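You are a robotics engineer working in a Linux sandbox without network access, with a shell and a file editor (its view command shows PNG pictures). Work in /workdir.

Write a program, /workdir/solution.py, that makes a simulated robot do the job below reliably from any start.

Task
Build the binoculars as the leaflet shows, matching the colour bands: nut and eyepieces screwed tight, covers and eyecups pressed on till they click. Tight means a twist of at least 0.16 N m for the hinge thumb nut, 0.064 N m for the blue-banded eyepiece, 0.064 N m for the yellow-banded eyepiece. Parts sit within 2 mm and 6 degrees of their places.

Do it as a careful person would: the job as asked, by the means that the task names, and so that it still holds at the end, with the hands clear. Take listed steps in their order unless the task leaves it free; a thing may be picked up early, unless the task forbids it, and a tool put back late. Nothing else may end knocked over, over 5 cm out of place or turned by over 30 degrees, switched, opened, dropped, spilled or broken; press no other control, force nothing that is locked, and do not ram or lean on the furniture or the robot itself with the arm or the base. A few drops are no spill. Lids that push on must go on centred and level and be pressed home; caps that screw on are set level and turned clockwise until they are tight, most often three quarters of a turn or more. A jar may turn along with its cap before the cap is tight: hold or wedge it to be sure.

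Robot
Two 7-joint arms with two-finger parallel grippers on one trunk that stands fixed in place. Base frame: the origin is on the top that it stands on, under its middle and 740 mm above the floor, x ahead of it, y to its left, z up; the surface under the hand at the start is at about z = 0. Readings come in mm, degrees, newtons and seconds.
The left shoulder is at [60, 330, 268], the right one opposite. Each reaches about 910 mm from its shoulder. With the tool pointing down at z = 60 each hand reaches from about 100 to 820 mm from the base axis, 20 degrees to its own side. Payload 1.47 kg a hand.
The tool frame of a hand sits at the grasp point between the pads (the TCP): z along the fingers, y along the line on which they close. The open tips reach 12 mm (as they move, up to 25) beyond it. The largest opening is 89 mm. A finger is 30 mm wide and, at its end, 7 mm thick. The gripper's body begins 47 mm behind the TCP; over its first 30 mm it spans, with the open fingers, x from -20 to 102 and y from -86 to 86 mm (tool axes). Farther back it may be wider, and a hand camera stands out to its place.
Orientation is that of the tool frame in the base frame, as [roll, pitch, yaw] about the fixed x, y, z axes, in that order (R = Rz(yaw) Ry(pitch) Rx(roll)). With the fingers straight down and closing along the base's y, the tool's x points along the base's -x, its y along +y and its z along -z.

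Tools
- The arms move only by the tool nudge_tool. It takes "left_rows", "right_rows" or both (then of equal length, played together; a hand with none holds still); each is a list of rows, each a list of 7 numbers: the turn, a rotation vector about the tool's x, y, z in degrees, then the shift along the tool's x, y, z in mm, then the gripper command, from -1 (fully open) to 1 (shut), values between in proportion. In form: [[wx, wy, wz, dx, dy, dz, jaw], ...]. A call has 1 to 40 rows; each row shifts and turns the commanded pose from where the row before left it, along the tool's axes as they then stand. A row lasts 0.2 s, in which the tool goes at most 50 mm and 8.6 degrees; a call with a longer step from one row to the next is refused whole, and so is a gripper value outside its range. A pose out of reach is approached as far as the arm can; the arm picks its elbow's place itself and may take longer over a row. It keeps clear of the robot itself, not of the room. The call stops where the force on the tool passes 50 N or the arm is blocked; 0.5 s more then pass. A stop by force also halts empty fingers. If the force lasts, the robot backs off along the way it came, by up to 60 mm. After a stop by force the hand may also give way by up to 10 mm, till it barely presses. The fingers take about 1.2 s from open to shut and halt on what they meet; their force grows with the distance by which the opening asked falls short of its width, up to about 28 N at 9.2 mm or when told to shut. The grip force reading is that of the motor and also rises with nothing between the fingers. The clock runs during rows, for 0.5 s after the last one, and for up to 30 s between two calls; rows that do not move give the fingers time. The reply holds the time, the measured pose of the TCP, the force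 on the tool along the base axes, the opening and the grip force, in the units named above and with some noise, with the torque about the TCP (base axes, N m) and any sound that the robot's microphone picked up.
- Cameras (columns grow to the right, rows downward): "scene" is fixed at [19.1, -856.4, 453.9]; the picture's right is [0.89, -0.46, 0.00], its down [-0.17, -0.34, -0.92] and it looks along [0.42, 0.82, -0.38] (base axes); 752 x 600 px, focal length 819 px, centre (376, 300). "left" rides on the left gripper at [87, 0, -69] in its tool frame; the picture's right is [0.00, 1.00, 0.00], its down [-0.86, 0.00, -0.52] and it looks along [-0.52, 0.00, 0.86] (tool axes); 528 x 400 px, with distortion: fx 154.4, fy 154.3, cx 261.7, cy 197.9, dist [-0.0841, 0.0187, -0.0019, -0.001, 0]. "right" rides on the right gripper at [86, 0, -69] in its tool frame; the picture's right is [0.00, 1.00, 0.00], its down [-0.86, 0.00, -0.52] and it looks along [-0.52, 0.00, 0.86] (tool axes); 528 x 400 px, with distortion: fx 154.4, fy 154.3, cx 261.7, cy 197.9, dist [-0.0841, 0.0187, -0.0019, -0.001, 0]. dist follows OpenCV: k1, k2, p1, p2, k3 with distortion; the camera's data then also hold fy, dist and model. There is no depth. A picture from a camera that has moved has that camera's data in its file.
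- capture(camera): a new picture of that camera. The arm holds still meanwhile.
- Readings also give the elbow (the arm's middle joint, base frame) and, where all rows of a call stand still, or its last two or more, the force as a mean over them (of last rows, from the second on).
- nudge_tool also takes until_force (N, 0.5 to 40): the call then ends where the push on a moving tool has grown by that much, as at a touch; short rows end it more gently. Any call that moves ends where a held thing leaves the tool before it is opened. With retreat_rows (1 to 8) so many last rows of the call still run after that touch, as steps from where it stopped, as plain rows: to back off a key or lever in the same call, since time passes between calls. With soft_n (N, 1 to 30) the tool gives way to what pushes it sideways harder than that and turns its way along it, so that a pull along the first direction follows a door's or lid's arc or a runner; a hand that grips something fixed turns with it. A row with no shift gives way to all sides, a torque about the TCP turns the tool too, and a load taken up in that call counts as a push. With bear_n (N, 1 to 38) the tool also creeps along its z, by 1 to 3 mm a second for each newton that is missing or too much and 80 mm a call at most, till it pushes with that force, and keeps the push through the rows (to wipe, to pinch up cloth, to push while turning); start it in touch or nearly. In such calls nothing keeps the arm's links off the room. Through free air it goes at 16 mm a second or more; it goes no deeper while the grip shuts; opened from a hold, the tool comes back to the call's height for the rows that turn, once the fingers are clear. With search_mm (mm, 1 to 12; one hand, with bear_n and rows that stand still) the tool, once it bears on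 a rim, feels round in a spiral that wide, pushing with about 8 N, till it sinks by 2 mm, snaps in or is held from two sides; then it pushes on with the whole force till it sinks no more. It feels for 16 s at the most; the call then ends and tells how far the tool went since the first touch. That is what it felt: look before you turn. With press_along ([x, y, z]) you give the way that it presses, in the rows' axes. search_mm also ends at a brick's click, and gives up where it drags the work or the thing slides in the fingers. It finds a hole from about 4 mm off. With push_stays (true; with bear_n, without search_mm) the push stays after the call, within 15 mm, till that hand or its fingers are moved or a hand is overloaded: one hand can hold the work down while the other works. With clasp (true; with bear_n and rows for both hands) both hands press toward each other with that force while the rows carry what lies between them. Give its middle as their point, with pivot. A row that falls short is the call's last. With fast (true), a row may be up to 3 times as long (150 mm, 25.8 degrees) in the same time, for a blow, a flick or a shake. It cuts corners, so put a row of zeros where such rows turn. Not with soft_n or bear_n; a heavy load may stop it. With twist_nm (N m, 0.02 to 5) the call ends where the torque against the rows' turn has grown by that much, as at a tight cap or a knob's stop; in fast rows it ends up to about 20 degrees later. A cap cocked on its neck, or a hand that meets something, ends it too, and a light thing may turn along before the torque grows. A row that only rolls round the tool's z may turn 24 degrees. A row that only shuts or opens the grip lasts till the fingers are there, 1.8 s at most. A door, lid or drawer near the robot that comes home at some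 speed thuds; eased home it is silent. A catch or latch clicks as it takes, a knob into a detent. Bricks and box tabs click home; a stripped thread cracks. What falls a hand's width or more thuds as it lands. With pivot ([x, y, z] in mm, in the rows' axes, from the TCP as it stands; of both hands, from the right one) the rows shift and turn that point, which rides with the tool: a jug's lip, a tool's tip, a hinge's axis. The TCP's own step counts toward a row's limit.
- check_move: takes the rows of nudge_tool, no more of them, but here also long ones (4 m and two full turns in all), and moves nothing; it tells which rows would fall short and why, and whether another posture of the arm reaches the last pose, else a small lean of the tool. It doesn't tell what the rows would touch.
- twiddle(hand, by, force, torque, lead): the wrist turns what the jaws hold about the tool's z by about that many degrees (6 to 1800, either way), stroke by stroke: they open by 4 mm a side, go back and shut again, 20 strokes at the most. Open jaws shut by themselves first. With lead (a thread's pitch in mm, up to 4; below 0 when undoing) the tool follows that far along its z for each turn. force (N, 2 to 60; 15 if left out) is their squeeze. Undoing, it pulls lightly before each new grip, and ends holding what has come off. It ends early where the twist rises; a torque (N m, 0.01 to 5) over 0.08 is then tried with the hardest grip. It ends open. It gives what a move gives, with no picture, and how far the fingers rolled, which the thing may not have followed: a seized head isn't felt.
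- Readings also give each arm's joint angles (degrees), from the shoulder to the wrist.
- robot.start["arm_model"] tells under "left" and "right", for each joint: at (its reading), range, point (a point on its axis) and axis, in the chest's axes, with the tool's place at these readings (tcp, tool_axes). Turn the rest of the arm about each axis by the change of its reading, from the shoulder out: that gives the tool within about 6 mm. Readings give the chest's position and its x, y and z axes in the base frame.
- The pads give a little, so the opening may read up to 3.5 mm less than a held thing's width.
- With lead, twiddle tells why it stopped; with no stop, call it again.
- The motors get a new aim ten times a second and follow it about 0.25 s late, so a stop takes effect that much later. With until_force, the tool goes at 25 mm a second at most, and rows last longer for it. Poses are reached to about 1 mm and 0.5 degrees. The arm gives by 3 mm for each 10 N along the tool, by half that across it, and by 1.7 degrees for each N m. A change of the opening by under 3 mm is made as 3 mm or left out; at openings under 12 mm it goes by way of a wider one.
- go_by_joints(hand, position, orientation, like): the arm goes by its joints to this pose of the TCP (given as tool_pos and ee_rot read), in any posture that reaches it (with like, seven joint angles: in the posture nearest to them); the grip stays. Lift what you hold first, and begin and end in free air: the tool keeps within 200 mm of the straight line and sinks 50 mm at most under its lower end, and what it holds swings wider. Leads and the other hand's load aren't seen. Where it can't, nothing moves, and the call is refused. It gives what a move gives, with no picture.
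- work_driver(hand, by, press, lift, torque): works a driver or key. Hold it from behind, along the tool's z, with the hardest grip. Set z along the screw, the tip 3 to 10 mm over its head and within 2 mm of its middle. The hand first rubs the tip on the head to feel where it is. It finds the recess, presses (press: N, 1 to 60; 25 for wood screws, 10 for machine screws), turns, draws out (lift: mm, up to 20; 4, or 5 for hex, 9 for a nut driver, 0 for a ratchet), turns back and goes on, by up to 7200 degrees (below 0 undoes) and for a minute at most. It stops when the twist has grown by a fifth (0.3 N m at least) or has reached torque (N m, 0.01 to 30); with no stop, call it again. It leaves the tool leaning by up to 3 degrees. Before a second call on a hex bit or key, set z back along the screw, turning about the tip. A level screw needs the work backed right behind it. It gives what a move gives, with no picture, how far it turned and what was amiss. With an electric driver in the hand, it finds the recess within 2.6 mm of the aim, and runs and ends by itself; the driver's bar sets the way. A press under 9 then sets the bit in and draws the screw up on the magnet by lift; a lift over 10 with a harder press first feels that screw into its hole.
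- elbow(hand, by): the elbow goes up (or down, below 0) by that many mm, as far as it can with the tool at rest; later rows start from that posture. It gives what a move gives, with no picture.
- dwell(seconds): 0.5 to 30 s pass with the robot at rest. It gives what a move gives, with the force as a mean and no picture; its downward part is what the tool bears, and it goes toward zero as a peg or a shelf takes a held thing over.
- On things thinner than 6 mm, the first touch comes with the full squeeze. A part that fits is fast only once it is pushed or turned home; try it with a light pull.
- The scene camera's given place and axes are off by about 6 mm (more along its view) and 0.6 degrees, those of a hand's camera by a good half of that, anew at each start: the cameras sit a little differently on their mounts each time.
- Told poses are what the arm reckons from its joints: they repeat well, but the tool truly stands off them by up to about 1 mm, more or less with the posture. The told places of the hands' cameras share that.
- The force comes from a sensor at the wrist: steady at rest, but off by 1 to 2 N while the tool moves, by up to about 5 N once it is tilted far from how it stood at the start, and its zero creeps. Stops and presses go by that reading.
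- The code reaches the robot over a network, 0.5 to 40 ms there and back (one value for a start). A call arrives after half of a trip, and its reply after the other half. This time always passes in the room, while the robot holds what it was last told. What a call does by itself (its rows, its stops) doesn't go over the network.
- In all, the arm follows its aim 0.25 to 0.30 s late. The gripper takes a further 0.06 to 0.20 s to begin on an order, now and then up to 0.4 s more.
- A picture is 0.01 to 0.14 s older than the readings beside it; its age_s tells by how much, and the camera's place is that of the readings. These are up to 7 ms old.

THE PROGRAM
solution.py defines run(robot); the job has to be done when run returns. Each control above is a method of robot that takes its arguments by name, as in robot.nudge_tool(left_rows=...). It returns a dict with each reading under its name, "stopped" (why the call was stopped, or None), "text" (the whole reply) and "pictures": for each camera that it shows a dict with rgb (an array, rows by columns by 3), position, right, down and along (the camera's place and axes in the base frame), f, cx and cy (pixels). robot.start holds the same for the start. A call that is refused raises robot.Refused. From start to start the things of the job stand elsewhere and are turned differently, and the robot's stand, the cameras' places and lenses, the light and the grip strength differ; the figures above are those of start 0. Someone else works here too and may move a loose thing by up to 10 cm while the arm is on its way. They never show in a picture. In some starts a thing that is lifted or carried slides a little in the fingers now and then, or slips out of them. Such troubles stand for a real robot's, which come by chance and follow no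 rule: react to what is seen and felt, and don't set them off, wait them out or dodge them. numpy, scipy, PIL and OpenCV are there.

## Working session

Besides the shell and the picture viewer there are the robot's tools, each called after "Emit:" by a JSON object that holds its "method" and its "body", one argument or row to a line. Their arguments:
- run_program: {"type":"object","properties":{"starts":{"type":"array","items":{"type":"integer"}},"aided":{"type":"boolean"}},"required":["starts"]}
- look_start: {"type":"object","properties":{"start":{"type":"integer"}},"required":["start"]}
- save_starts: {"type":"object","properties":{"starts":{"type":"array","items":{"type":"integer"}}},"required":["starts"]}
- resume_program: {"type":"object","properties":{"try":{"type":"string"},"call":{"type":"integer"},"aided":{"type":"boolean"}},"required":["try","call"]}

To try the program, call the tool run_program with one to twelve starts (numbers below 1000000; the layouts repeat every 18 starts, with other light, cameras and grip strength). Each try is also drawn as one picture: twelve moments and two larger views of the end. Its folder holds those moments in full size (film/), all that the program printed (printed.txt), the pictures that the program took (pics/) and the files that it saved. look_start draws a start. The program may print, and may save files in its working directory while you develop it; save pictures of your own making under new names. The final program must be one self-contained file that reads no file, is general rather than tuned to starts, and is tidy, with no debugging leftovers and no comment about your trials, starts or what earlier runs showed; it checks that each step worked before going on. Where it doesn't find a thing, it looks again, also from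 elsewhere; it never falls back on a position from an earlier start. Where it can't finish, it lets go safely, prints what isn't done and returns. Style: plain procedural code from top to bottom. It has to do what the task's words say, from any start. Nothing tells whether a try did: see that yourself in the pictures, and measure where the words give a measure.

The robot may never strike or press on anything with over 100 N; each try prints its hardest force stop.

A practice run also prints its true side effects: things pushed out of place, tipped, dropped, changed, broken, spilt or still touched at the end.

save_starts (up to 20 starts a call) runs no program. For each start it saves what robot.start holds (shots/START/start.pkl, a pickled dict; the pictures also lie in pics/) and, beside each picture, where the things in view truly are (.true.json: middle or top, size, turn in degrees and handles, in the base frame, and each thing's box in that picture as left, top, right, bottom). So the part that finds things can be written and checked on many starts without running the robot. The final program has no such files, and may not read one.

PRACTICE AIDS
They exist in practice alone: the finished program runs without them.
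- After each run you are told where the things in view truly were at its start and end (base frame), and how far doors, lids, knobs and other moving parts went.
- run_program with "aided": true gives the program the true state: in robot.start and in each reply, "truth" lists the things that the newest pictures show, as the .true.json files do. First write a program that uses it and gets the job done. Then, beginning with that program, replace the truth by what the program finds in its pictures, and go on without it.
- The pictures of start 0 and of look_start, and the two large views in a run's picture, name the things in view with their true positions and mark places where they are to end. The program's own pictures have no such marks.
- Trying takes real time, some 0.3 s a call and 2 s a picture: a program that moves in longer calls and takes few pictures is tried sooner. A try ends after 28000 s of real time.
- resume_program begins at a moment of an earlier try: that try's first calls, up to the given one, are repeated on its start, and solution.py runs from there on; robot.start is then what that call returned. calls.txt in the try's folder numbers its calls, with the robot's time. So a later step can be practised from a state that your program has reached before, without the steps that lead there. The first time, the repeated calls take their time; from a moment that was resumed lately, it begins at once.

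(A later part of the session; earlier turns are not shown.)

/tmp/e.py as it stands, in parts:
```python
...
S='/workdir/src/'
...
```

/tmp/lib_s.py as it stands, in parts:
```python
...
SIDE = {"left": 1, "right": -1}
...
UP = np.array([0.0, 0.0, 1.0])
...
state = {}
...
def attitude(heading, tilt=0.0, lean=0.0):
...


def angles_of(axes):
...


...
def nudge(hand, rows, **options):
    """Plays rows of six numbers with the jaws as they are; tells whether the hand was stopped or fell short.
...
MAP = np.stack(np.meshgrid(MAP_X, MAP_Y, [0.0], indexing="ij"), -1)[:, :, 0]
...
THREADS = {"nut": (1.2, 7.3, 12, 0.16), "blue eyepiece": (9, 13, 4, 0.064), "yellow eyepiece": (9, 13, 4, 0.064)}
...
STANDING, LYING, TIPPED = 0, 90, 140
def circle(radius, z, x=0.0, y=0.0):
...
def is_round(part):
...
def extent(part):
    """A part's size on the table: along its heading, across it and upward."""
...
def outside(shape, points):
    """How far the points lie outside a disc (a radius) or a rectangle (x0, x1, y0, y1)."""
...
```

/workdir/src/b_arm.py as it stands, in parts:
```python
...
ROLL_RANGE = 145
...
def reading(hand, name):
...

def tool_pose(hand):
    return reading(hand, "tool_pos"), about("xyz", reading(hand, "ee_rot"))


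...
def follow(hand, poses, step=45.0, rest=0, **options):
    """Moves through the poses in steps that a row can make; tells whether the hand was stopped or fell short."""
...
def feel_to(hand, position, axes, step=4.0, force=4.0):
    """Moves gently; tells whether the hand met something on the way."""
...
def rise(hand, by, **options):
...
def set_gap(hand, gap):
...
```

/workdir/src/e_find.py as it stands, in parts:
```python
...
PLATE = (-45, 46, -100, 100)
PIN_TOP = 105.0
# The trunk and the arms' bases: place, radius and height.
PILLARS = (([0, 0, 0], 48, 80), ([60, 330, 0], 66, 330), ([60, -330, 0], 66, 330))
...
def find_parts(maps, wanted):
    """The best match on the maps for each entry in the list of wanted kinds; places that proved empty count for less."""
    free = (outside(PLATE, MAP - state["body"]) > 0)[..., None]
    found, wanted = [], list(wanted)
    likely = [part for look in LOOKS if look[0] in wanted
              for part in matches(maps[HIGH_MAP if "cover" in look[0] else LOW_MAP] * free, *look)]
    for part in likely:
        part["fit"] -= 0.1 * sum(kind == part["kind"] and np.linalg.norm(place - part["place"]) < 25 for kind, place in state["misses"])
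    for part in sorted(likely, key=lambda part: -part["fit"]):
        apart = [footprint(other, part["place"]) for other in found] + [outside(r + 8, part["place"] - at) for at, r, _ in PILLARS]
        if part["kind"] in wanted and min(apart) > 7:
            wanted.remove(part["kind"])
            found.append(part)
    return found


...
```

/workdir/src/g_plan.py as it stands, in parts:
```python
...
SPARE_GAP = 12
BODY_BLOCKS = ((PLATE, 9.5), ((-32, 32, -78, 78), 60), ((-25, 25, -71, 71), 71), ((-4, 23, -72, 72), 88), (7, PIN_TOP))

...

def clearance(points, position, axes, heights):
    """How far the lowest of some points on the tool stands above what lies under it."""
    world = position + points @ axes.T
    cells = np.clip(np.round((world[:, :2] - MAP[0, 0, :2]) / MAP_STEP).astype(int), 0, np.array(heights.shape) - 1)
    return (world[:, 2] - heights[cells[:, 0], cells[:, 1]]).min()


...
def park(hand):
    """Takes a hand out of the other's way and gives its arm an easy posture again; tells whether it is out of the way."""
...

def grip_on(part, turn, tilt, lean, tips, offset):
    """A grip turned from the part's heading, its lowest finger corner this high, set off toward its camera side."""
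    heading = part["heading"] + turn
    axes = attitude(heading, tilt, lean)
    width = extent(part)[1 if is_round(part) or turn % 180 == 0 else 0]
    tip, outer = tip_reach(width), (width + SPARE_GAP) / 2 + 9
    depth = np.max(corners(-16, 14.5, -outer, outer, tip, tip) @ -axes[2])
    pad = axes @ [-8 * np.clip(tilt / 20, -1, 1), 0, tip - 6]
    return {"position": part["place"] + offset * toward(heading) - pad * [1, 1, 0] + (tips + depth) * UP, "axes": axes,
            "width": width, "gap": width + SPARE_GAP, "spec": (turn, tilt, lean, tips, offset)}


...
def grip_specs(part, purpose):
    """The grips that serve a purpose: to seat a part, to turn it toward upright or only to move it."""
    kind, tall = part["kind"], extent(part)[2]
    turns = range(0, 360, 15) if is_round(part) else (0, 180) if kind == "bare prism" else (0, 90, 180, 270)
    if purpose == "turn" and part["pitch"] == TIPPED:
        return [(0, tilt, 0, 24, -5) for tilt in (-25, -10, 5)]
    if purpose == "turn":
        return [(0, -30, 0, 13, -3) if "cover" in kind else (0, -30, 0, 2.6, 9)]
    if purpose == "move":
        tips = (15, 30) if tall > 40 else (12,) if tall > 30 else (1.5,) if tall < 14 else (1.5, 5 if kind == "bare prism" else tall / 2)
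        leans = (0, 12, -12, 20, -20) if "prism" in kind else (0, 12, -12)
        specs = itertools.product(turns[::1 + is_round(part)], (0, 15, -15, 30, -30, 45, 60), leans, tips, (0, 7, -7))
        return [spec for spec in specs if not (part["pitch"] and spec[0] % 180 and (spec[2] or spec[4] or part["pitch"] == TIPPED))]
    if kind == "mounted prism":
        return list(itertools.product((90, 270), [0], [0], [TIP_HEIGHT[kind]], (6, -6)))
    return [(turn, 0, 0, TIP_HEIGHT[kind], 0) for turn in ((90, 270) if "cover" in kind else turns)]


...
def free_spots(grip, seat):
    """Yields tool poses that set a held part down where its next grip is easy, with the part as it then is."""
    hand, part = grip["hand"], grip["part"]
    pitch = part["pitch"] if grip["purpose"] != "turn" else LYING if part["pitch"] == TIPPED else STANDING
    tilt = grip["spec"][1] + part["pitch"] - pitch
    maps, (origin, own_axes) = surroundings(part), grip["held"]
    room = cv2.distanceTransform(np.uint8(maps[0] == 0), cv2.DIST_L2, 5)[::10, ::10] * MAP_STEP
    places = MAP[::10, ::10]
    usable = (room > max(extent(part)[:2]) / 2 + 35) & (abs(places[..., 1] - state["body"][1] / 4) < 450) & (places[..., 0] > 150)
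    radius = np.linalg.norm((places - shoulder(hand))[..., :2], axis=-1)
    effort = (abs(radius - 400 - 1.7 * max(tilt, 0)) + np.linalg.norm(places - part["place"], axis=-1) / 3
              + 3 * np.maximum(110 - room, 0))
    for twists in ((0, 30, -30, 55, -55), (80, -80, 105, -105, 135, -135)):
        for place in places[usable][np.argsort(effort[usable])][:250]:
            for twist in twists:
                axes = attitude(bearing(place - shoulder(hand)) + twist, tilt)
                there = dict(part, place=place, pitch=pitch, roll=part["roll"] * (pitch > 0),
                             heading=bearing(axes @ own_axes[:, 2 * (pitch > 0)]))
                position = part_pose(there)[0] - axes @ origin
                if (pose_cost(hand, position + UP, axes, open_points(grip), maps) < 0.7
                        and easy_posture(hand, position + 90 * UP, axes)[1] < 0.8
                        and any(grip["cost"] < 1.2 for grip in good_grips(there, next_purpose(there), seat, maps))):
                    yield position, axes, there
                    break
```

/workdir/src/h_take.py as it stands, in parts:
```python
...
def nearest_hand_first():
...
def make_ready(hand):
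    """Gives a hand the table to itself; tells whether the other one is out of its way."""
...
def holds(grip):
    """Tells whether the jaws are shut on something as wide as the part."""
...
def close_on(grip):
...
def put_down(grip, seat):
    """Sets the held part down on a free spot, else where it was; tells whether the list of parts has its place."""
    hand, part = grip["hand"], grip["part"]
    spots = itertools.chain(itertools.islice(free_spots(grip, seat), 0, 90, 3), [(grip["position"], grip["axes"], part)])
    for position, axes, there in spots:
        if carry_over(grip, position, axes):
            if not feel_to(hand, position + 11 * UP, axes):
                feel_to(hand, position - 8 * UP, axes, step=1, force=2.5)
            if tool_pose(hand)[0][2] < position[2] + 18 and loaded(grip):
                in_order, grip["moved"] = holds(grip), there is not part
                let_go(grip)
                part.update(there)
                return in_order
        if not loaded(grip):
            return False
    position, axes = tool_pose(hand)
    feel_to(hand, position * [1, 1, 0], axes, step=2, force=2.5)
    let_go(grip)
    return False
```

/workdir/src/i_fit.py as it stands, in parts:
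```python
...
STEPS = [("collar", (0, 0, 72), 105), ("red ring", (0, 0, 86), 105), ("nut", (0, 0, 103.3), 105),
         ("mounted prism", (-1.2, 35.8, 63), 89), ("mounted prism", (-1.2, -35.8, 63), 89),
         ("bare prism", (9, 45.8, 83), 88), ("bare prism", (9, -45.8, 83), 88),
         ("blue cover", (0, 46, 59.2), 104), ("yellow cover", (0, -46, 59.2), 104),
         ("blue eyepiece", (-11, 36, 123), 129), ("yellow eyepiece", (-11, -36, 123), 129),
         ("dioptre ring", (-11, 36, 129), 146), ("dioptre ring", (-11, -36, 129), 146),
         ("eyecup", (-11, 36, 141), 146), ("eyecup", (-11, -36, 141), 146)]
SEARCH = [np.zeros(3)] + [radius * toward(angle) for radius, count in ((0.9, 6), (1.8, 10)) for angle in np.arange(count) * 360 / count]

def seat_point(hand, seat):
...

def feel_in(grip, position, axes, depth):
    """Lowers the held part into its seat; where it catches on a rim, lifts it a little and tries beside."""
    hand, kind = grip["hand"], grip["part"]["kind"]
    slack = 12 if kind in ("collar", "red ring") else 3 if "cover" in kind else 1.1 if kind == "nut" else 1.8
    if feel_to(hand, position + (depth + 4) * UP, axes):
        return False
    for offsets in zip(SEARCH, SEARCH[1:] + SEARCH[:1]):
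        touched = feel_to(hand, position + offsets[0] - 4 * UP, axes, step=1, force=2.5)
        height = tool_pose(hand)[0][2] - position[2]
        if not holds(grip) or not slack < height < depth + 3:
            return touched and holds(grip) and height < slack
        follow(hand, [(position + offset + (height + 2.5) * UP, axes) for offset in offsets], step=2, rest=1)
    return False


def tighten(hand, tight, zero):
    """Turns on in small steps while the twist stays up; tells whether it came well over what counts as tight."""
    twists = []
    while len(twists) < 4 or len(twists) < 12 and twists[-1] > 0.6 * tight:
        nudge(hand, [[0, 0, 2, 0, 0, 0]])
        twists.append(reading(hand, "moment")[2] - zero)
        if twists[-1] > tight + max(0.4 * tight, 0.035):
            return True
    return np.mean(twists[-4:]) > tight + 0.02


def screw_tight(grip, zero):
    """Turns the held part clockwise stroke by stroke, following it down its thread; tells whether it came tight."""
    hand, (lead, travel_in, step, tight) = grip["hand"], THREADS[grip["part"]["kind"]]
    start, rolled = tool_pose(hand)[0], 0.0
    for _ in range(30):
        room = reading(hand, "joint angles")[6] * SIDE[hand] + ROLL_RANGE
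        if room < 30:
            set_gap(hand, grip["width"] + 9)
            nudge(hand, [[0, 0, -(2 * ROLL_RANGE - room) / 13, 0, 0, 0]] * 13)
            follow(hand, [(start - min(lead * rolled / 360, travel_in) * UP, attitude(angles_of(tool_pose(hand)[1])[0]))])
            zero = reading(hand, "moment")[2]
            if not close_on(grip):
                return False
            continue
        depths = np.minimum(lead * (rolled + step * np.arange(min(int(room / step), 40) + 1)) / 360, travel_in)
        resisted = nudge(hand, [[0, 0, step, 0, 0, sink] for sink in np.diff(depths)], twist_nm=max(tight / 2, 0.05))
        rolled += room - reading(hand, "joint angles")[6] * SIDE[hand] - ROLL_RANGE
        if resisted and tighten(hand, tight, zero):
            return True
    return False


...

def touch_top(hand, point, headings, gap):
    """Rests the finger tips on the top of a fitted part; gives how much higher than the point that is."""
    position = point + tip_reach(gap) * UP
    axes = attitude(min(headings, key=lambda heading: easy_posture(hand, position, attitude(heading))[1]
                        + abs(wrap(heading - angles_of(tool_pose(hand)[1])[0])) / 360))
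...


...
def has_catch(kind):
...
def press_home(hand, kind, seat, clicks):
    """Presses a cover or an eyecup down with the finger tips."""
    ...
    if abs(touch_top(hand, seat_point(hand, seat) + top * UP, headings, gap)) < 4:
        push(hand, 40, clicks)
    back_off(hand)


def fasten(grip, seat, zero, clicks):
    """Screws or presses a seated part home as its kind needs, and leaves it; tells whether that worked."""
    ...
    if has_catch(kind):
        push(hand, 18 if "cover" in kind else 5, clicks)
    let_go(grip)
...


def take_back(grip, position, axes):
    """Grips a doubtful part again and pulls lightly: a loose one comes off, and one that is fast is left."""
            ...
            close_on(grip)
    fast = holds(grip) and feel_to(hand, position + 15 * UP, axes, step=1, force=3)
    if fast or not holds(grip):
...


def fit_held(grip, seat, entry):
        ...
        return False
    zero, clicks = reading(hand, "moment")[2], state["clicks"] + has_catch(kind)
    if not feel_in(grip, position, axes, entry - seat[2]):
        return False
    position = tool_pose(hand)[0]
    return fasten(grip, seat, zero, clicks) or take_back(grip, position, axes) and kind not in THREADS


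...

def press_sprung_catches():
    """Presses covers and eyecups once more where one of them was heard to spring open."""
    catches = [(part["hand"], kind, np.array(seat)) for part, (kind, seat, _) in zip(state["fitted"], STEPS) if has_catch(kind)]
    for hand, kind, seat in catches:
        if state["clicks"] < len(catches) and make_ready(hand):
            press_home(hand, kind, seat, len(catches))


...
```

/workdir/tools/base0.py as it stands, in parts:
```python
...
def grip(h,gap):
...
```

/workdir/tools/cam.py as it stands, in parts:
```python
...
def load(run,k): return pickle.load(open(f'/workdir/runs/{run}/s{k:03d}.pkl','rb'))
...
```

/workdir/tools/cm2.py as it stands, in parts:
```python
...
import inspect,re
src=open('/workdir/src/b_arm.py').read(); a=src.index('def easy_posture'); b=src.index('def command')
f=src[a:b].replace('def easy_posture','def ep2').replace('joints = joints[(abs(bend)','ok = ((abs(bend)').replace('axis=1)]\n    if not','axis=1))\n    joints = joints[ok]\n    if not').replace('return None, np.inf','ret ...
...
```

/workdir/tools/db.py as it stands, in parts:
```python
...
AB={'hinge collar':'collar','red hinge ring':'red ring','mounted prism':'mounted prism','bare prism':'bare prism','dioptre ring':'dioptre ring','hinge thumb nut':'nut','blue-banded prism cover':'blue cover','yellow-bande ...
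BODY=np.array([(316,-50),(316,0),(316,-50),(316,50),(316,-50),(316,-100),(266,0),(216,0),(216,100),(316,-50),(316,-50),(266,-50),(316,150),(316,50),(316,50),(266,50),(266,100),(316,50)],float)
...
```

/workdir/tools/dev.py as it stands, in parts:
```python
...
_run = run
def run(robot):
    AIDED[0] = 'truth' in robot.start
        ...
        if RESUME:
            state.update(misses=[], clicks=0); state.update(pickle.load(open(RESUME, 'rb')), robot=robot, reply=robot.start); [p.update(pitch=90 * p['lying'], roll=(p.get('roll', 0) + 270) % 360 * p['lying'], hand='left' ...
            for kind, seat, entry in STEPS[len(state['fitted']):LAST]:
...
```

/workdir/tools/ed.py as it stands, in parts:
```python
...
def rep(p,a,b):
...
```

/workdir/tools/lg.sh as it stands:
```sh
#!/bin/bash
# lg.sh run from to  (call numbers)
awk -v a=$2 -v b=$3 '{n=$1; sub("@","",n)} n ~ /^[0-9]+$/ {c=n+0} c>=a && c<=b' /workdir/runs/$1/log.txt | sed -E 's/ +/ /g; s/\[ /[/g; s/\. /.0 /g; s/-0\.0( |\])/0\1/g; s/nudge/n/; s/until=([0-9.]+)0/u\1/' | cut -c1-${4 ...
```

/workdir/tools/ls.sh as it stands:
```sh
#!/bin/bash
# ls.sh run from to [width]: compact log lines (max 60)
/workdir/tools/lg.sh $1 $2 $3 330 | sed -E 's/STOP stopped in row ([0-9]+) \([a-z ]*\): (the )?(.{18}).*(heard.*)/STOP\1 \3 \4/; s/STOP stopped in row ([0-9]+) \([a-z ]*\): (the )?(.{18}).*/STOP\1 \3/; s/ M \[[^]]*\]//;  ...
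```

View /workdir/v/a.png

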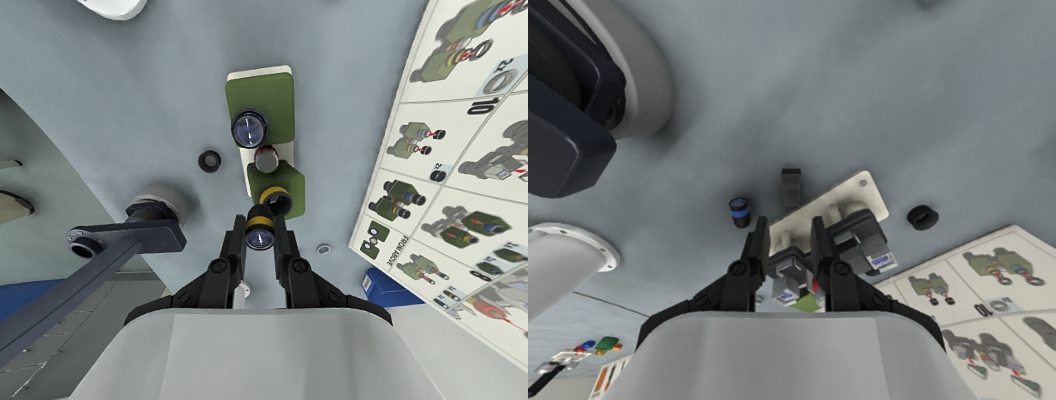

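View /workdir/runs/036_start314/film.png

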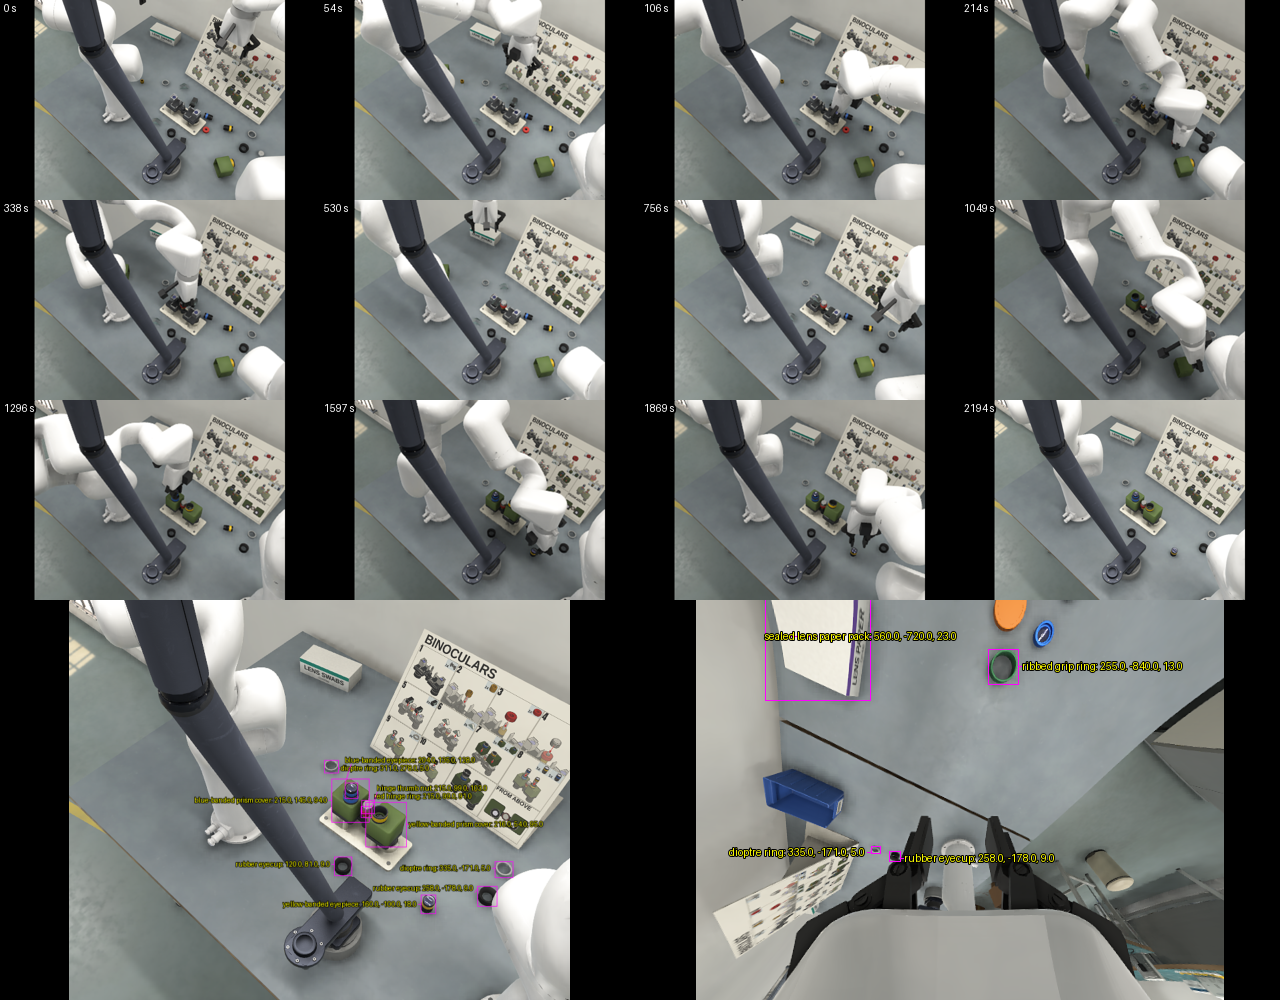

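```bash
cd /workdir
cat > tools/seats.py <<'E'
import sys,glob,re,numpy as np
R={}
for d in sorted(sum([glob.glob(f'/workdir/runs/{a}_*') for a in sys.argv[1:]],[])):
    Z=[]
    for l in open(d+'/log.txt'):
        m=re.match(r'\s+\d+ \d+s . nudge\d+ until=2.50 \[(.*?)\]',l)
        if m: Z.append(float(m[1].split()[2]))
        if l.startswith('@'):
            m=re.match(r'@(\d+) \d+s feel_in <\w+ seat (\D+) \[.*> \[(.*?)\] .*-> (\w+)',l)
            if m and Z and not (d.endswith('309') and int(m[1])>214):
                h=np.round(np.array(Z)-float(m[3].split()[2]),1); R.setdefault(m[2].split()[-1] if 'cover' in m[2] or 'eyep' in m[2] else m[2],[]).append((d[-3:],m[4],h))
            Z=[]
for k,v in R.items():
    last=np.array([h[-1] for _,ok,h in v if ok=='True']); print(k,len(v),'final',np.percentile(last,[0,10,50,90,100]).round(1),'| caught:',' '.join(f"{d}{'' if ok=='True' else '!'}:"+','.join(map(str,h[:-1][:5] if ok=='True' else h[:5])) for d,ok,h in v if len(h)>1 or ok!='True')[:420])
E
python3 tools/seats.py 032 036
```

```text
collar 24 final [-0.8 -0.4  0.   0.2  1.2] | caught: 306:30.7 310:30.8,30.4 313:30.4,31.4 314:30.0,30.3,30.7,30.4
red ring 24 final [-0.4 -0.2  0.   0.1  0.3] | caught: 206:16.7,16.7,16.4 212:16.6 314:16.6,17.1
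nut 24 final [-1.2 -0.4  0.2  0.5  1.7] | caught: 207:1.9,1.8
mounted prism 41 final [-0.6 -0.3  0.   0.3  0.5] | caught: 202:22.0,5.1 204:23.1,22.5,23.4,23.7,21.7 212:12.8 212:22.4,5.6 213:22.8,22.6,22.6,24.8 214:22.7 215:23.0,22.5,5.5 306:17.4,17.6,18.2,17.5 307:17.5 307:18.4,16.9 309!:20.0,2.6,2.2,2.4,2.2 310:22.7,5.5 310:22.0,22.5,23.5,22.7,5.0 312:24.3,23.2,25.2,23.2,23.1 322:21.7,5.6,6.7,5.5,7.3 323:5.0 323:17.5
bare prism 38 final [-0.3 -0.2  0.1  0.5  1.7] | caught: 202:2.9,2.8,3.8,4.3,3.1 203:2.8,3.2 204:2.5,2.7 209:4.1,2.3,3.5,3.9 209:3.3,3.1 211:2.6,2.7,2.6,2.3 211:2.6 213:3.4 214:2.3,3.4,4.9 215:4.5,3.0,2.8 306:5.4,5.5,3.7,3.8,3.6 310:3.7 312:2.0,1.8,2.0,1.8,1.8 312:3.2,3.1,5.1 313:3.0,3.2 320!:7.0,6.5,6.7,6.5,6.6 320:3.0,4.8,4.7,4.7,3.0
cover 35 final [-1.1 -0.2  0.4  2.2  2.9] | caught: 202:8.4 202:8.7 203:8.6 203:8.9 204:9.5 204:9.2 209:8.8 209:8.7 211:8.4 211:9.1 215:9.4 215!:42.5,44.0,42.4,42.7,43.6 215!:41.3,42.5,41.7,41.9,42.5 215!:41.8,41.9,42.2,41.9,42.6 306:9.1 306:8.3 307:9.4 307:9.0 310:8.8,4.5 310!:8.7,3.8,4.8,5.9,3.6 310:8.6 312:8.8 312:8.4 313:28.8 313:8.6 314:8.3 314:9.4 319:8.2 319:8.9 320:9.2 320:8.8 322:8.3 322:8.8 323:9.2 323:8.3
eyepiece 29 final [-1.4 -0.6 -0.1  0.4  1.2] | caught: 310!:5.6,5.9,5.6,5.7,5.9
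dioptre ring 26 final [-2.  -0.2  0.1  0.6  1.1] | caught: 203:15.1,15.3,14.9 204:14.7,16.0,16.2,15.7 204:14.4,16.4,15.1,16.5 209:14.2,16.0,15.4,15.3 209:15.5,15.6,15.8,15.6 306:15.4,15.4,15.5,16.1,15.5 306:14.2,14.2,14.2,14.5,14.0 307:14.3,15.7,15.6,15.4,12.2 310:15.4,16.0 312:14.6 313:14.6,14.9,15.9 320:16.1,17.0,16.5,16.6,15.6
eyecup 22 final [-1.3 -0.8 -0.3  1.5  1.8] | caught: 203:2.6,2.9,2.5,1.9 209:2.5,3.8,3.4,2.2 211:3.7,2.4 306:3.8,3.3,3.5,3.7,3.6 312:2.3,4.0 313:3.8 319:4.5,2.2
```

```bash
cd /workdir; cat > tools/final.py <<'E'
import sys,glob,re,pickle,numpy as np
sys.path.insert(0,'/workdir/tools')
from db import BODY,AB
SEAT={'collar':(0,0,79),'red ring':(0,0,91),'nut':(0,0,103),'mounted prism':(-1.2,35.8,73),'bare prism':(9,45.8,93),'blue cover':(0,46,94),'yellow cover':(0,46,94),'blue eyepiece':(-11,36,127.5),'yellow eyepiece':(-11,36,127.5),'dioptre ring':(-11,36,134),'eyecup':(-11,36,149)}
for d in sorted(sum([glob.glob(f'/workdir/runs/{a}_*') for a in sys.argv[1:]],[])):
    b=BODY[int(d.split('start')[1])%18]; S={}
    for f in sorted(glob.glob(d+'/view*.pkl'))[25:]:
        v=pickle.load(open(f,'rb'))
        for t in v['truth'] or []:
            k=AB.get(t['name']); c=np.array(t['centre'])-[*b,0]
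            if k and abs(c[0])<25 and abs(c[1])<60 and 60<c[2]<SEAT[k][2]+12 and not (v['tag'] in('feel_in','let_go') and v['grip']['part']['kind']==k):
                S[k,np.sign(c[1]) if SEAT[k][1] else 0]=(np.r_[c[0],abs(c[1]),c[2]]-SEAT[k],t['tilt'],t['yaw'],f[-8:-4])
    print(d[-12:],len(S),[(k[0],*np.round(e,1).tolist(),t,y,f) for k,(e,t,y,f) in S.items() if abs(e[2])>.7 or t>1 or np.hypot(*e[:2])>1.7 or 'prism' in k[0] and abs((y+45)%90-45)>2])
E
python3 tools/final.py 036 032 | cut -c1-250
```

```text
032_start202 13 []
032_start203 14 []
032_start204 13 []
032_start205 2 []
032_start206 4 []
032_start207 2 []
032_start209 14 []
032_start211 14 [('eyecup', 1.0, 0.0, 1.0, 0, -92.0, '0942')]
032_start212 6 []
032_start213 7 []
032_start214 7 []
032_start215 8 [('blue cover', 0.0, -1.0, 1.0, 0, -90.0, '0910')]
036_start306 14 []
036_start307 14 []
036_start309 3 []
036_start310 14 []
036_start312 14 []
036_start313 14 []
036_start314 10 [('bare prism', -3.0, 0.2, 3.0, 17, -90.0, '1281'), ('yellow cover', 9.0, 1.0, 5.0, 14, -88.0, '1281')]
036_start319 14 []
036_start320 14 []
036_start321 4 []
036_start322 10 []
036_start323 14 [('yellow cover', 0.0, 0.0, 1.0, 0, -90.0, '0686'), ('dioptre ring', 0.0, 0.0, 1.0, 0, -4.0, '0686')]
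```

```bash
cd /workdir; cat > tools/pops.py <<'E'
import sys,glob,re,numpy as np
sys.path.insert(0,'/workdir/tools')
from db import BODY
np.set_printoptions(precision=2,suppress=True,linewidth=170)
for d in sorted(sum([glob.glob(f'/workdir/runs/{a}_*') for a in sys.argv[1:]],[])):
    b=BODY[int(d.split('start')[1])%18]; rows=[]; zero=None
    for l in open(d+'/log.txt'):
        m=re.match(r'\s+(\d+) \d+s (.) nudge(\d+)(.*?)\[(.*?)\] \[.*?\] F \[(.*?)\] M \[(.*?)\](.*)',l)
        if m:
            p,F,M=(np.array(m[k].replace(',',' ').split(),float) for k in(5,6,7))
            if 'until=4' in m[4]: zero=(F,M); rows=[]
            elif zero is not None: rows.append((m[1],m[2],p,F-zero[0],M-zero[1],re.findall('heard: (.*)',m[8])))
        if re.match(r'@\d+ \d+s push \w+ 40',l) and rows and rows[-1][2][2]>170:
            s=np.sign(rows[-1][2][1]-b[1]); c=np.r_[b[0],b[1]+46*s,58]; out=[]
            for n,h,p,F,M,snd in rows[-4:-1]:
                T=(M+np.cross((p-c)/1000,F))[:2]; out.append(f"F{F.round(0).astype(int)} T{np.hypot(*T):.2f}{snd or ''}")
            print(d[-3:],n,h,int(s),*out)
E
python3 tools/pops.py 035 036 032 | cut -c1-170
```

```text
203 721 r 1 F[0 0 8] T0.11 F[-1 -1 13] T0.14 F[-2 -2 17] T0.06
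203 943 r -1 F[-4 -3 17] T0.50 F[-4 -4 21] T0.57['pop'] F[-4 -4 23] T0.61
209 728 l 1 F[-2  2 13] T0.36 F[-3  4 18] T0.45 F[-3  4 21] T0.57['pop']
209 791 r -1 F[-1 -1  5] T0.17 F[-2 -1  9] T0.20 F[-1 -3 12] T0.46
211 869 l 1 F[-1  1  8] T0.16 F[-3  2 12] T0.40 F[-3  3 15] T0.46['pop']
211 962 r -1 F[-3 -4 14] T0.55 F[-3 -3 18] T0.47['pop'] F[-3 -4 21] T0.56
209 735 l 1 F[ 0  4 22] T0.54['snap'] F[ 0  4 26] T0.57 F[-1  3 28] T0.48['snap']
209 796 r -1 F[-1 -3 12] T0.36 F[-2 -2 16] T0.32 F[-2 -3 17] T0.49['snap']
306 662 r 1 F[-1 -1 12] T0.12 F[-2 -3 16] T0.12 F[ 0  0 14] T0.39['snap']
306 725 r -1 F[-2 -1 16] T0.27 F[ 0 -1 17] T0.26['pop, snap'] F[-2 -1 20] T0.22['snap']
307 638 r 1 F[-3 -3 16] T0.12 F[-2 -3 19] T0.12 F[-2 -3 21] T0.30['snap']
307 694 r -1 F[-2 -2 16] T0.29 F[-3 -2 18] T0.38 F[-3 -2 22] T0.33['snap']
310 820 r 1 F[-1 -2 11] T0.07 F[-2 -2 15] T0.04 F[-3 -2 17] T0.14['snap']
310 863 l -1 F[-2  2 20] T0.14 F[-1  3 22] T0.23 F[-1  3 25] T0.36['snap']
312 823 l 1 F[-1  2  8] T0.30 F[-2  3 13] T0.46 F[-2  2 13] T0.24['snap']
312 863 l -1 F[-2  3 16] T0.12 F[-2  3 19] T0.10 F[-2  4 21] T0.19['snap']
313 779 l 1 F[-1  2 12] T0.37 F[-1  3 15] T0.51 F[-1  4 18] T0.52['snap']
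313 818 r -1 F[-2 -3 13] T0.48 F[-2 -3 17] T0.49 F[-1 -2 16] T0.49['snap']
319 722 l 1 F[-3  2 22] T0.37 F[-3  3 24] T0.53 F[-4  3 25] T0.52['snap']
319 791 r -1 F[-2 -2 12] T0.27 F[-2 -2 15] T0.30 F[-1 -2 16] T0.19['snap']
320 854 l 1 F[-2  1 11] T0.16 F[-3  1 15] T0.24 F[-3  1 17] T0.24['snap']
320 894 r -1 F[-1 -3 16] T0.45 F[-2 -4 20] T0.57['snap, pop'] F[-3 -3 22] T0.47['snap']
323 661 l 1 F[-2  2 11] T0.31 F[-2  2 15] T0.30 F[-3  1 17] T0.24['snap']
323 702 l -1 F[-3  3 22] T0.07 F[-3  3 25] T0.05 F[-3  2 25] T0.22['snap']
```

```bash
cd /workdir; rm -rf src_036; cp -r src src_036; cat tools/ed.py; cat > /tmp/p1.py <<'E'
import sys; sys.path.insert(0,'/workdir/tools')
from ed import *
I='/workdir/src/i_fit.py'; G='/workdir/src/g_plan.py'; H='/workdir/src/h_take.py'; B='/workdir/src/b_arm.py'; F='/workdir/src/e_find.py'
rep(B,'''def tool_pose(hand):''','''def wrench(hand):
    return np.r_[reading(hand, "wrist_force"), reading(hand, "moment")]


def tool_pose(hand):''')
rep(I,'''SEARCH = [''','''# How far above its seat a part may seem to rest, having slid in the fingers, without being caught on a rim.
SLACK = {"collar": 12, "red ring": 12, "nut": 1.1, "mounted prism": 3.8, "bare prism": 1.7, "blue cover": 3, "yellow cover": 3,
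         "blue eyepiece": 4, "yellow eyepiece": 4, "dioptre ring": 5, "eyecup": 1.8}
SEARCH = [''')
src=open(I).read(); a=src.index('def feel_in('); b=src.index('def touch_top(')
src=src[:a]+'''def feel_in(grip, position, axes, depth):
    """Lowers the held part into its seat; where it catches on a rim, lifts it clear and tries beside."""
    hand, slack = grip["hand"], SLACK[grip["part"]["kind"]]
    if feel_to(hand, position + (depth + 4) * UP, axes):
        return False
    for offset, next_offset in zip(SEARCH, SEARCH[1:] + SEARCH[:1]):
        touched = feel_to(hand, position + offset - 4 * UP, axes, step=1, force=2.5)
        height = tool_pose(hand)[0][2] - position[2]
        if not holds(grip) or not slack < height < depth + 5:
            return touched and holds(grip) and height < slack
        lifted = position + max(height + 2.5, 9) * UP
        if feel_to(hand, lifted + offset, axes, step=1.5, force=2.5):
            return False
        follow(hand, [(lifted + next_offset, axes)], rest=1)
    return False


def give_way(hand, seat, zero):
    """The sideways shift, in the tool's axes, that eases the tilting load on the cover's catch under a seat."""
    load, (position, axes) = wrench(hand) - zero, tool_pose(hand)
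    lever = position - seat_point(hand, [0, 46 * np.sign(seat[1]), 58])
    sideways = np.cross(1000 * load[3:] + np.cross(lever, load[:3]), UP) / lever[2]
    return axes.T @ np.clip(sideways / 3.3, -1, 1)


def tighten(hand, tight, zero):
    """Turns on in small steps while the twist stays up; tells whether it came well over what counts as tight."""
    twists = []
    while len(twists) < 4 or len(twists) < 12 and twists[-1] > 0.6 * tight:
        nudge(hand, [[0, 0, 2, 0, 0, 0]])
        twists.append((wrench(hand) - zero)[5])
        if twists[-1] > tight + max(0.4 * tight, 0.035):
            return True
    return np.mean(twists[-4:]) > tight + 0.02


def screw_tight(grip, seat, zero):
    """Turns the held part clockwise stroke by stroke, following it down its thread; tells whether it came tight."""
    hand, (lead, travel_in, step, tight) = grip["hand"], THREADS[grip["part"]["kind"]]
    start, rolled = tool_pose(hand)[0], 0.0
    for _ in range(45):
        room = reading(hand, "joint angles")[6] * SIDE[hand] + ROLL_RANGE
        if room < 30:
            set_gap(hand, grip["width"] + 9)
            nudge(hand, [[0, 0, -(2 * ROLL_RANGE - room) / 13, 0, 0, 0]] * 13)
            follow(hand, [(start - min(lead * rolled / 360, travel_in) * UP, attitude(angles_of(tool_pose(hand)[1])[0]))])
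            zero = wrench(hand)
            if not close_on(grip):
                return False
            continue
        depths = np.minimum(lead * (rolled + step * np.arange(min(int(room / step), 12) + 1)) / 360, travel_in)
        rows = [np.r_[0, 0, 0, give_way(hand, seat, zero)]] + [[0, 0, step, 0, 0, sink] for sink in np.diff(depths)]
        resisted = nudge(hand, rows, twist_nm=max(tight / 2, 0.05))
        rolled += room - reading(hand, "joint angles")[6] * SIDE[hand] - ROLL_RANGE
        if (resisted or (wrench(hand) - zero)[5] > tight) and tighten(hand, tight, zero):
            return True
    return False


def push(hand, seat, force, clicks):
    """Pushes down in stages, up to a force or till so many catches have taken, and eases off the way it came."""
    zero, shifts = wrench(hand), []
    while len(shifts) < 24 and (wrench(hand) - zero)[2] < force and state["clicks"] < clicks:
        down = min(2.0, (force + 2 - (wrench(hand) - zero)[2]) / 3.3)
        shifts.append(np.r_[0, 0, 0, give_way(hand, seat, zero) + [0, 0, down]])
        nudge(hand, [shifts[-1] / 2] * 2)
    if shifts:
        nudge(hand, [-0.8 * shift for shift in shifts[::-1]])
        state["aim"][hand] = tool_pose(hand)


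'''+src[b:]
open(I,'w').write(src)
rep(I,'push(hand, 40, clicks)','push(hand, seat, 40, clicks)')
rep(I,'push(hand, 18 if','push(hand, seat, 18 if')
rep(I,'screw_tight(grip, zero):\n            return False','screw_tight(grip, seat, zero):\n            return False')
rep(I,'step=1, force=3)','step=1, force=2.5)')
rep(I,'''    zero, clicks = reading(hand, "moment")[2], state["clicks"] + has_catch(kind)
    if not feel_in(grip, position, axes, entry - seat[2]):
        return False
    position = tool_pose(hand)[0]
    return fasten(grip, seat, zero, clicks) or take_back(grip, position, axes) and kind not in THREADS
''','''    zero, clicks = wrench(hand), state["clicks"] + has_catch(kind)
    seated = feel_in(grip, position, axes, entry - seat[2])
    position = tool_pose(hand)[0]
    if seated and fasten(grip, seat, zero, clicks):
        return True
    return (seated or holds(grip)) and all(take_back(grip, position, axes) for _ in range(2)) and kind not in THREADS
''')
src=open(I).read(); a=src.index('def press_sprung_catches('); b=src.index('def run(')
src=src[:a]+'''def all_catches_hold():
    """Where a catch was heard to spring open, presses on the eyecups, and so on the covers under them, once more."""
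    catches = sum(has_catch(kind) for kind, _, _ in STEPS)
    for part, (kind, seat, _) in list(zip(state["fitted"], STEPS))[::-1] * 2:
        if kind == "eyecup" and state["clicks"] < catches and make_ready(part["hand"]):
            press_home(part["hand"], kind, np.array(seat), catches)
    return state["clicks"] >= catches


'''+src[b:]
open(I,'w').write(src)
rep(I,'''        press_sprung_catches()
    for hand in nearest_hand_first():
        park(hand)
    missing = [kind for kind, _, _ in STEPS[len(state["fitted"]):]]
    print("Not fitted: " + ", ".join(missing) if missing else "The binoculars are built.")''','''    missing = [kind + " not fitted" for kind, _, _ in STEPS[len(state["fitted"]):]]
    if not missing and not all_catches_hold():
        missing = ["a cover or an eyecup not heard to click"]
    for hand in nearest_hand_first():
        park(hand)
    print("Not done: " + ", ".join(missing) if missing else "The binoculars are built.")''')
rep(I,'misses=[], clicks=0','misses=[], spots=[], clicks=0')
# wrist
rep(G,'''def clearance(points, position, axes, heights):
    """How far the lowest of some points on the tool stands above what lies under it."""
    world = position + points @ axes.T
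''','''def clearance(points, position, axes, heights):
    """How far the lowest of some points on the tool, or of the wrist that hangs under a tilted one, stands above things."""
    world = position + (np.vstack([points, WRIST]) if axes[2, 0] > 0.35 else points) @ axes.T
''')
rep(G,'''BODY_BLOCKS = ''','''WRIST = np.vstack([circle(50, y, -76, -247)[::2, [0, 2, 1]] for y in np.linspace(-105, 105, 15)])
BODY_BLOCKS = ''')
rep(G,'''        return [spec for spec in specs if not (part["pitch"] and spec[0] % 180 and (spec[2] or spec[4] or part["pitch"] == TIPPED))]
''','''        return [spec for spec in specs if not (part["pitch"] and spec[0] % 180 and (spec[2] or spec[4] or part["pitch"] == TIPPED))
                and spec[3] + (grip_width(part, spec[0]) + 15) * np.sin(np.radians(abs(spec[2]))) < tall - 5.5]
''')
rep(G,'''def grip_on(part''','''def grip_width(part, turn):
    return extent(part)[1 if is_round(part) or turn % 180 == 0 else 0]


def grip_on(part''')
rep(G,'''    axes = attitude(heading, tilt, lean)
    width = extent(part)[1 if is_round(part) or turn % 180 == 0 else 0]
''','''    axes, width = attitude(heading, tilt, lean), grip_width(part, turn)
''')
rep(G,'''    usable = (room > max(extent(part)[:2]) / 2 + 35) & (abs(places[..., 1] - state["body"][1] / 4) < 450) & (places[..., 0] > 150)
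''','''    usable = (room > max(extent(part)[:2]) / 2 + 35) & (outside(WORK_RADIUS - 60, places - state["body"]) < 0) & (places[..., 0] > 150)
    for kind, place in state["spots"]:
        usable &= (kind != part["kind"]) | (outside(60, places - place) > 0)
''')
rep(G,'''              + 3 * np.maximum(110 - room, 0))''','''              + 3 * np.maximum(110 - room, 0) + np.maximum(220 - places[..., 0], 0))''')
rep(G,'''Yields tool poses that set a held part down where its next grip is easy, with the part as it then is.''','''Yields tool poses that set a held part down on a new spot where its next grip is easy, with the part as it then is.''')
rep(F,'''PIN_TOP = 105.0''','''PIN_TOP = 105.0
WORK_RADIUS = 540''')
rep(F,'''    free = (outside(PLATE, MAP - state["body"]) > 0)[..., None]''','''    free = ((outside(PLATE, MAP - state["body"]) > 0) & (outside(WORK_RADIUS, MAP - state["body"]) < 0))[..., None]''')
rep(H,'''                part.update(there)
                return in_order
''','''                part.update(there)
                state["spots"].append((part["kind"], part["place"]))
                return in_order
            rise(hand, 60)
''')
E
python3 /tmp/p1.py; sed -i 's/state.update(misses=\[\], clicks=0)/state.update(misses=[], spots=[], clicks=0)/' tools/dev.py; ./mk.sh; cat tools/plan2.py
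```

```text
def sub(p,a,b,new):
    s=open(p).read(); i=s.index(a); j=s.index(b,i) if b else len(s); open(p,'w').write(s[:i]+new+s[j:])
def rep(p,a,b):
    s=open(p).read(); assert s.count(a)==1,(p,a,s.count(a)); open(p,'w').write(s.replace(a,b))
1652 solution.py
from db import *; import time,sys
from multiprocessing import Pool
def one(L):
    s=lib(); F=pickle.load(open('/workdir/v/found2.pkl','rb'))[L]
    parts=[dict(p,pitch=90*p['lying'],roll=(p['roll']+270)%360*p['lying']) if 'lying' in p else p for p in F[2]]
    s.state.update(body=F[0],leaflet=F[1],parts=parts,furniture=F[3],fitted=[],pin={h:(F[0],0.) for h in s.SIDE})
    out=[]
    for kind,seat,_ in s.STEPS:
        seat=np.array(seat,float); t=time.process_time(); gen=s.grips_in_order(kind,seat,[]); g=next(gen,None); t=time.process_time()-t
        if g is None: out.append(f'{L} {kind} NONE'); p=[p for p in s.state['parts'] if p['kind']==kind][0]
        else:
            p=g['part']
            if g['cost']>2.75 or 1.5<g['cost']<2.2: out.append(f"{L} {kind} {p['place'][:2].round()} h{p['heading']%360:.0f}: {g['hand'][0]} {g['purpose']} {g['spec']} c{g['cost']:.1f} {g.get('stroke','')} room{s.robot_room(g['hand'],g['position'],g['axes']):.0f} {t:.0f}s".replace('np.float64',''))
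        s.state['parts']=[q for q in s.state['parts'] if q is not p]
        s.state['fitted'].append({"kind": kind, "place": F[0]+seat-(s.THREADS[kind][1] if kind in s.THREADS else 0)*s.UP,"pitch":0,"roll":0,"heading":90*(kind=="bare prism")})
    return out
if __name__=='__main__':
    with Pool(8) as P:
        for o in P.map(one,range(18)):
            for l in o: print(l)
```

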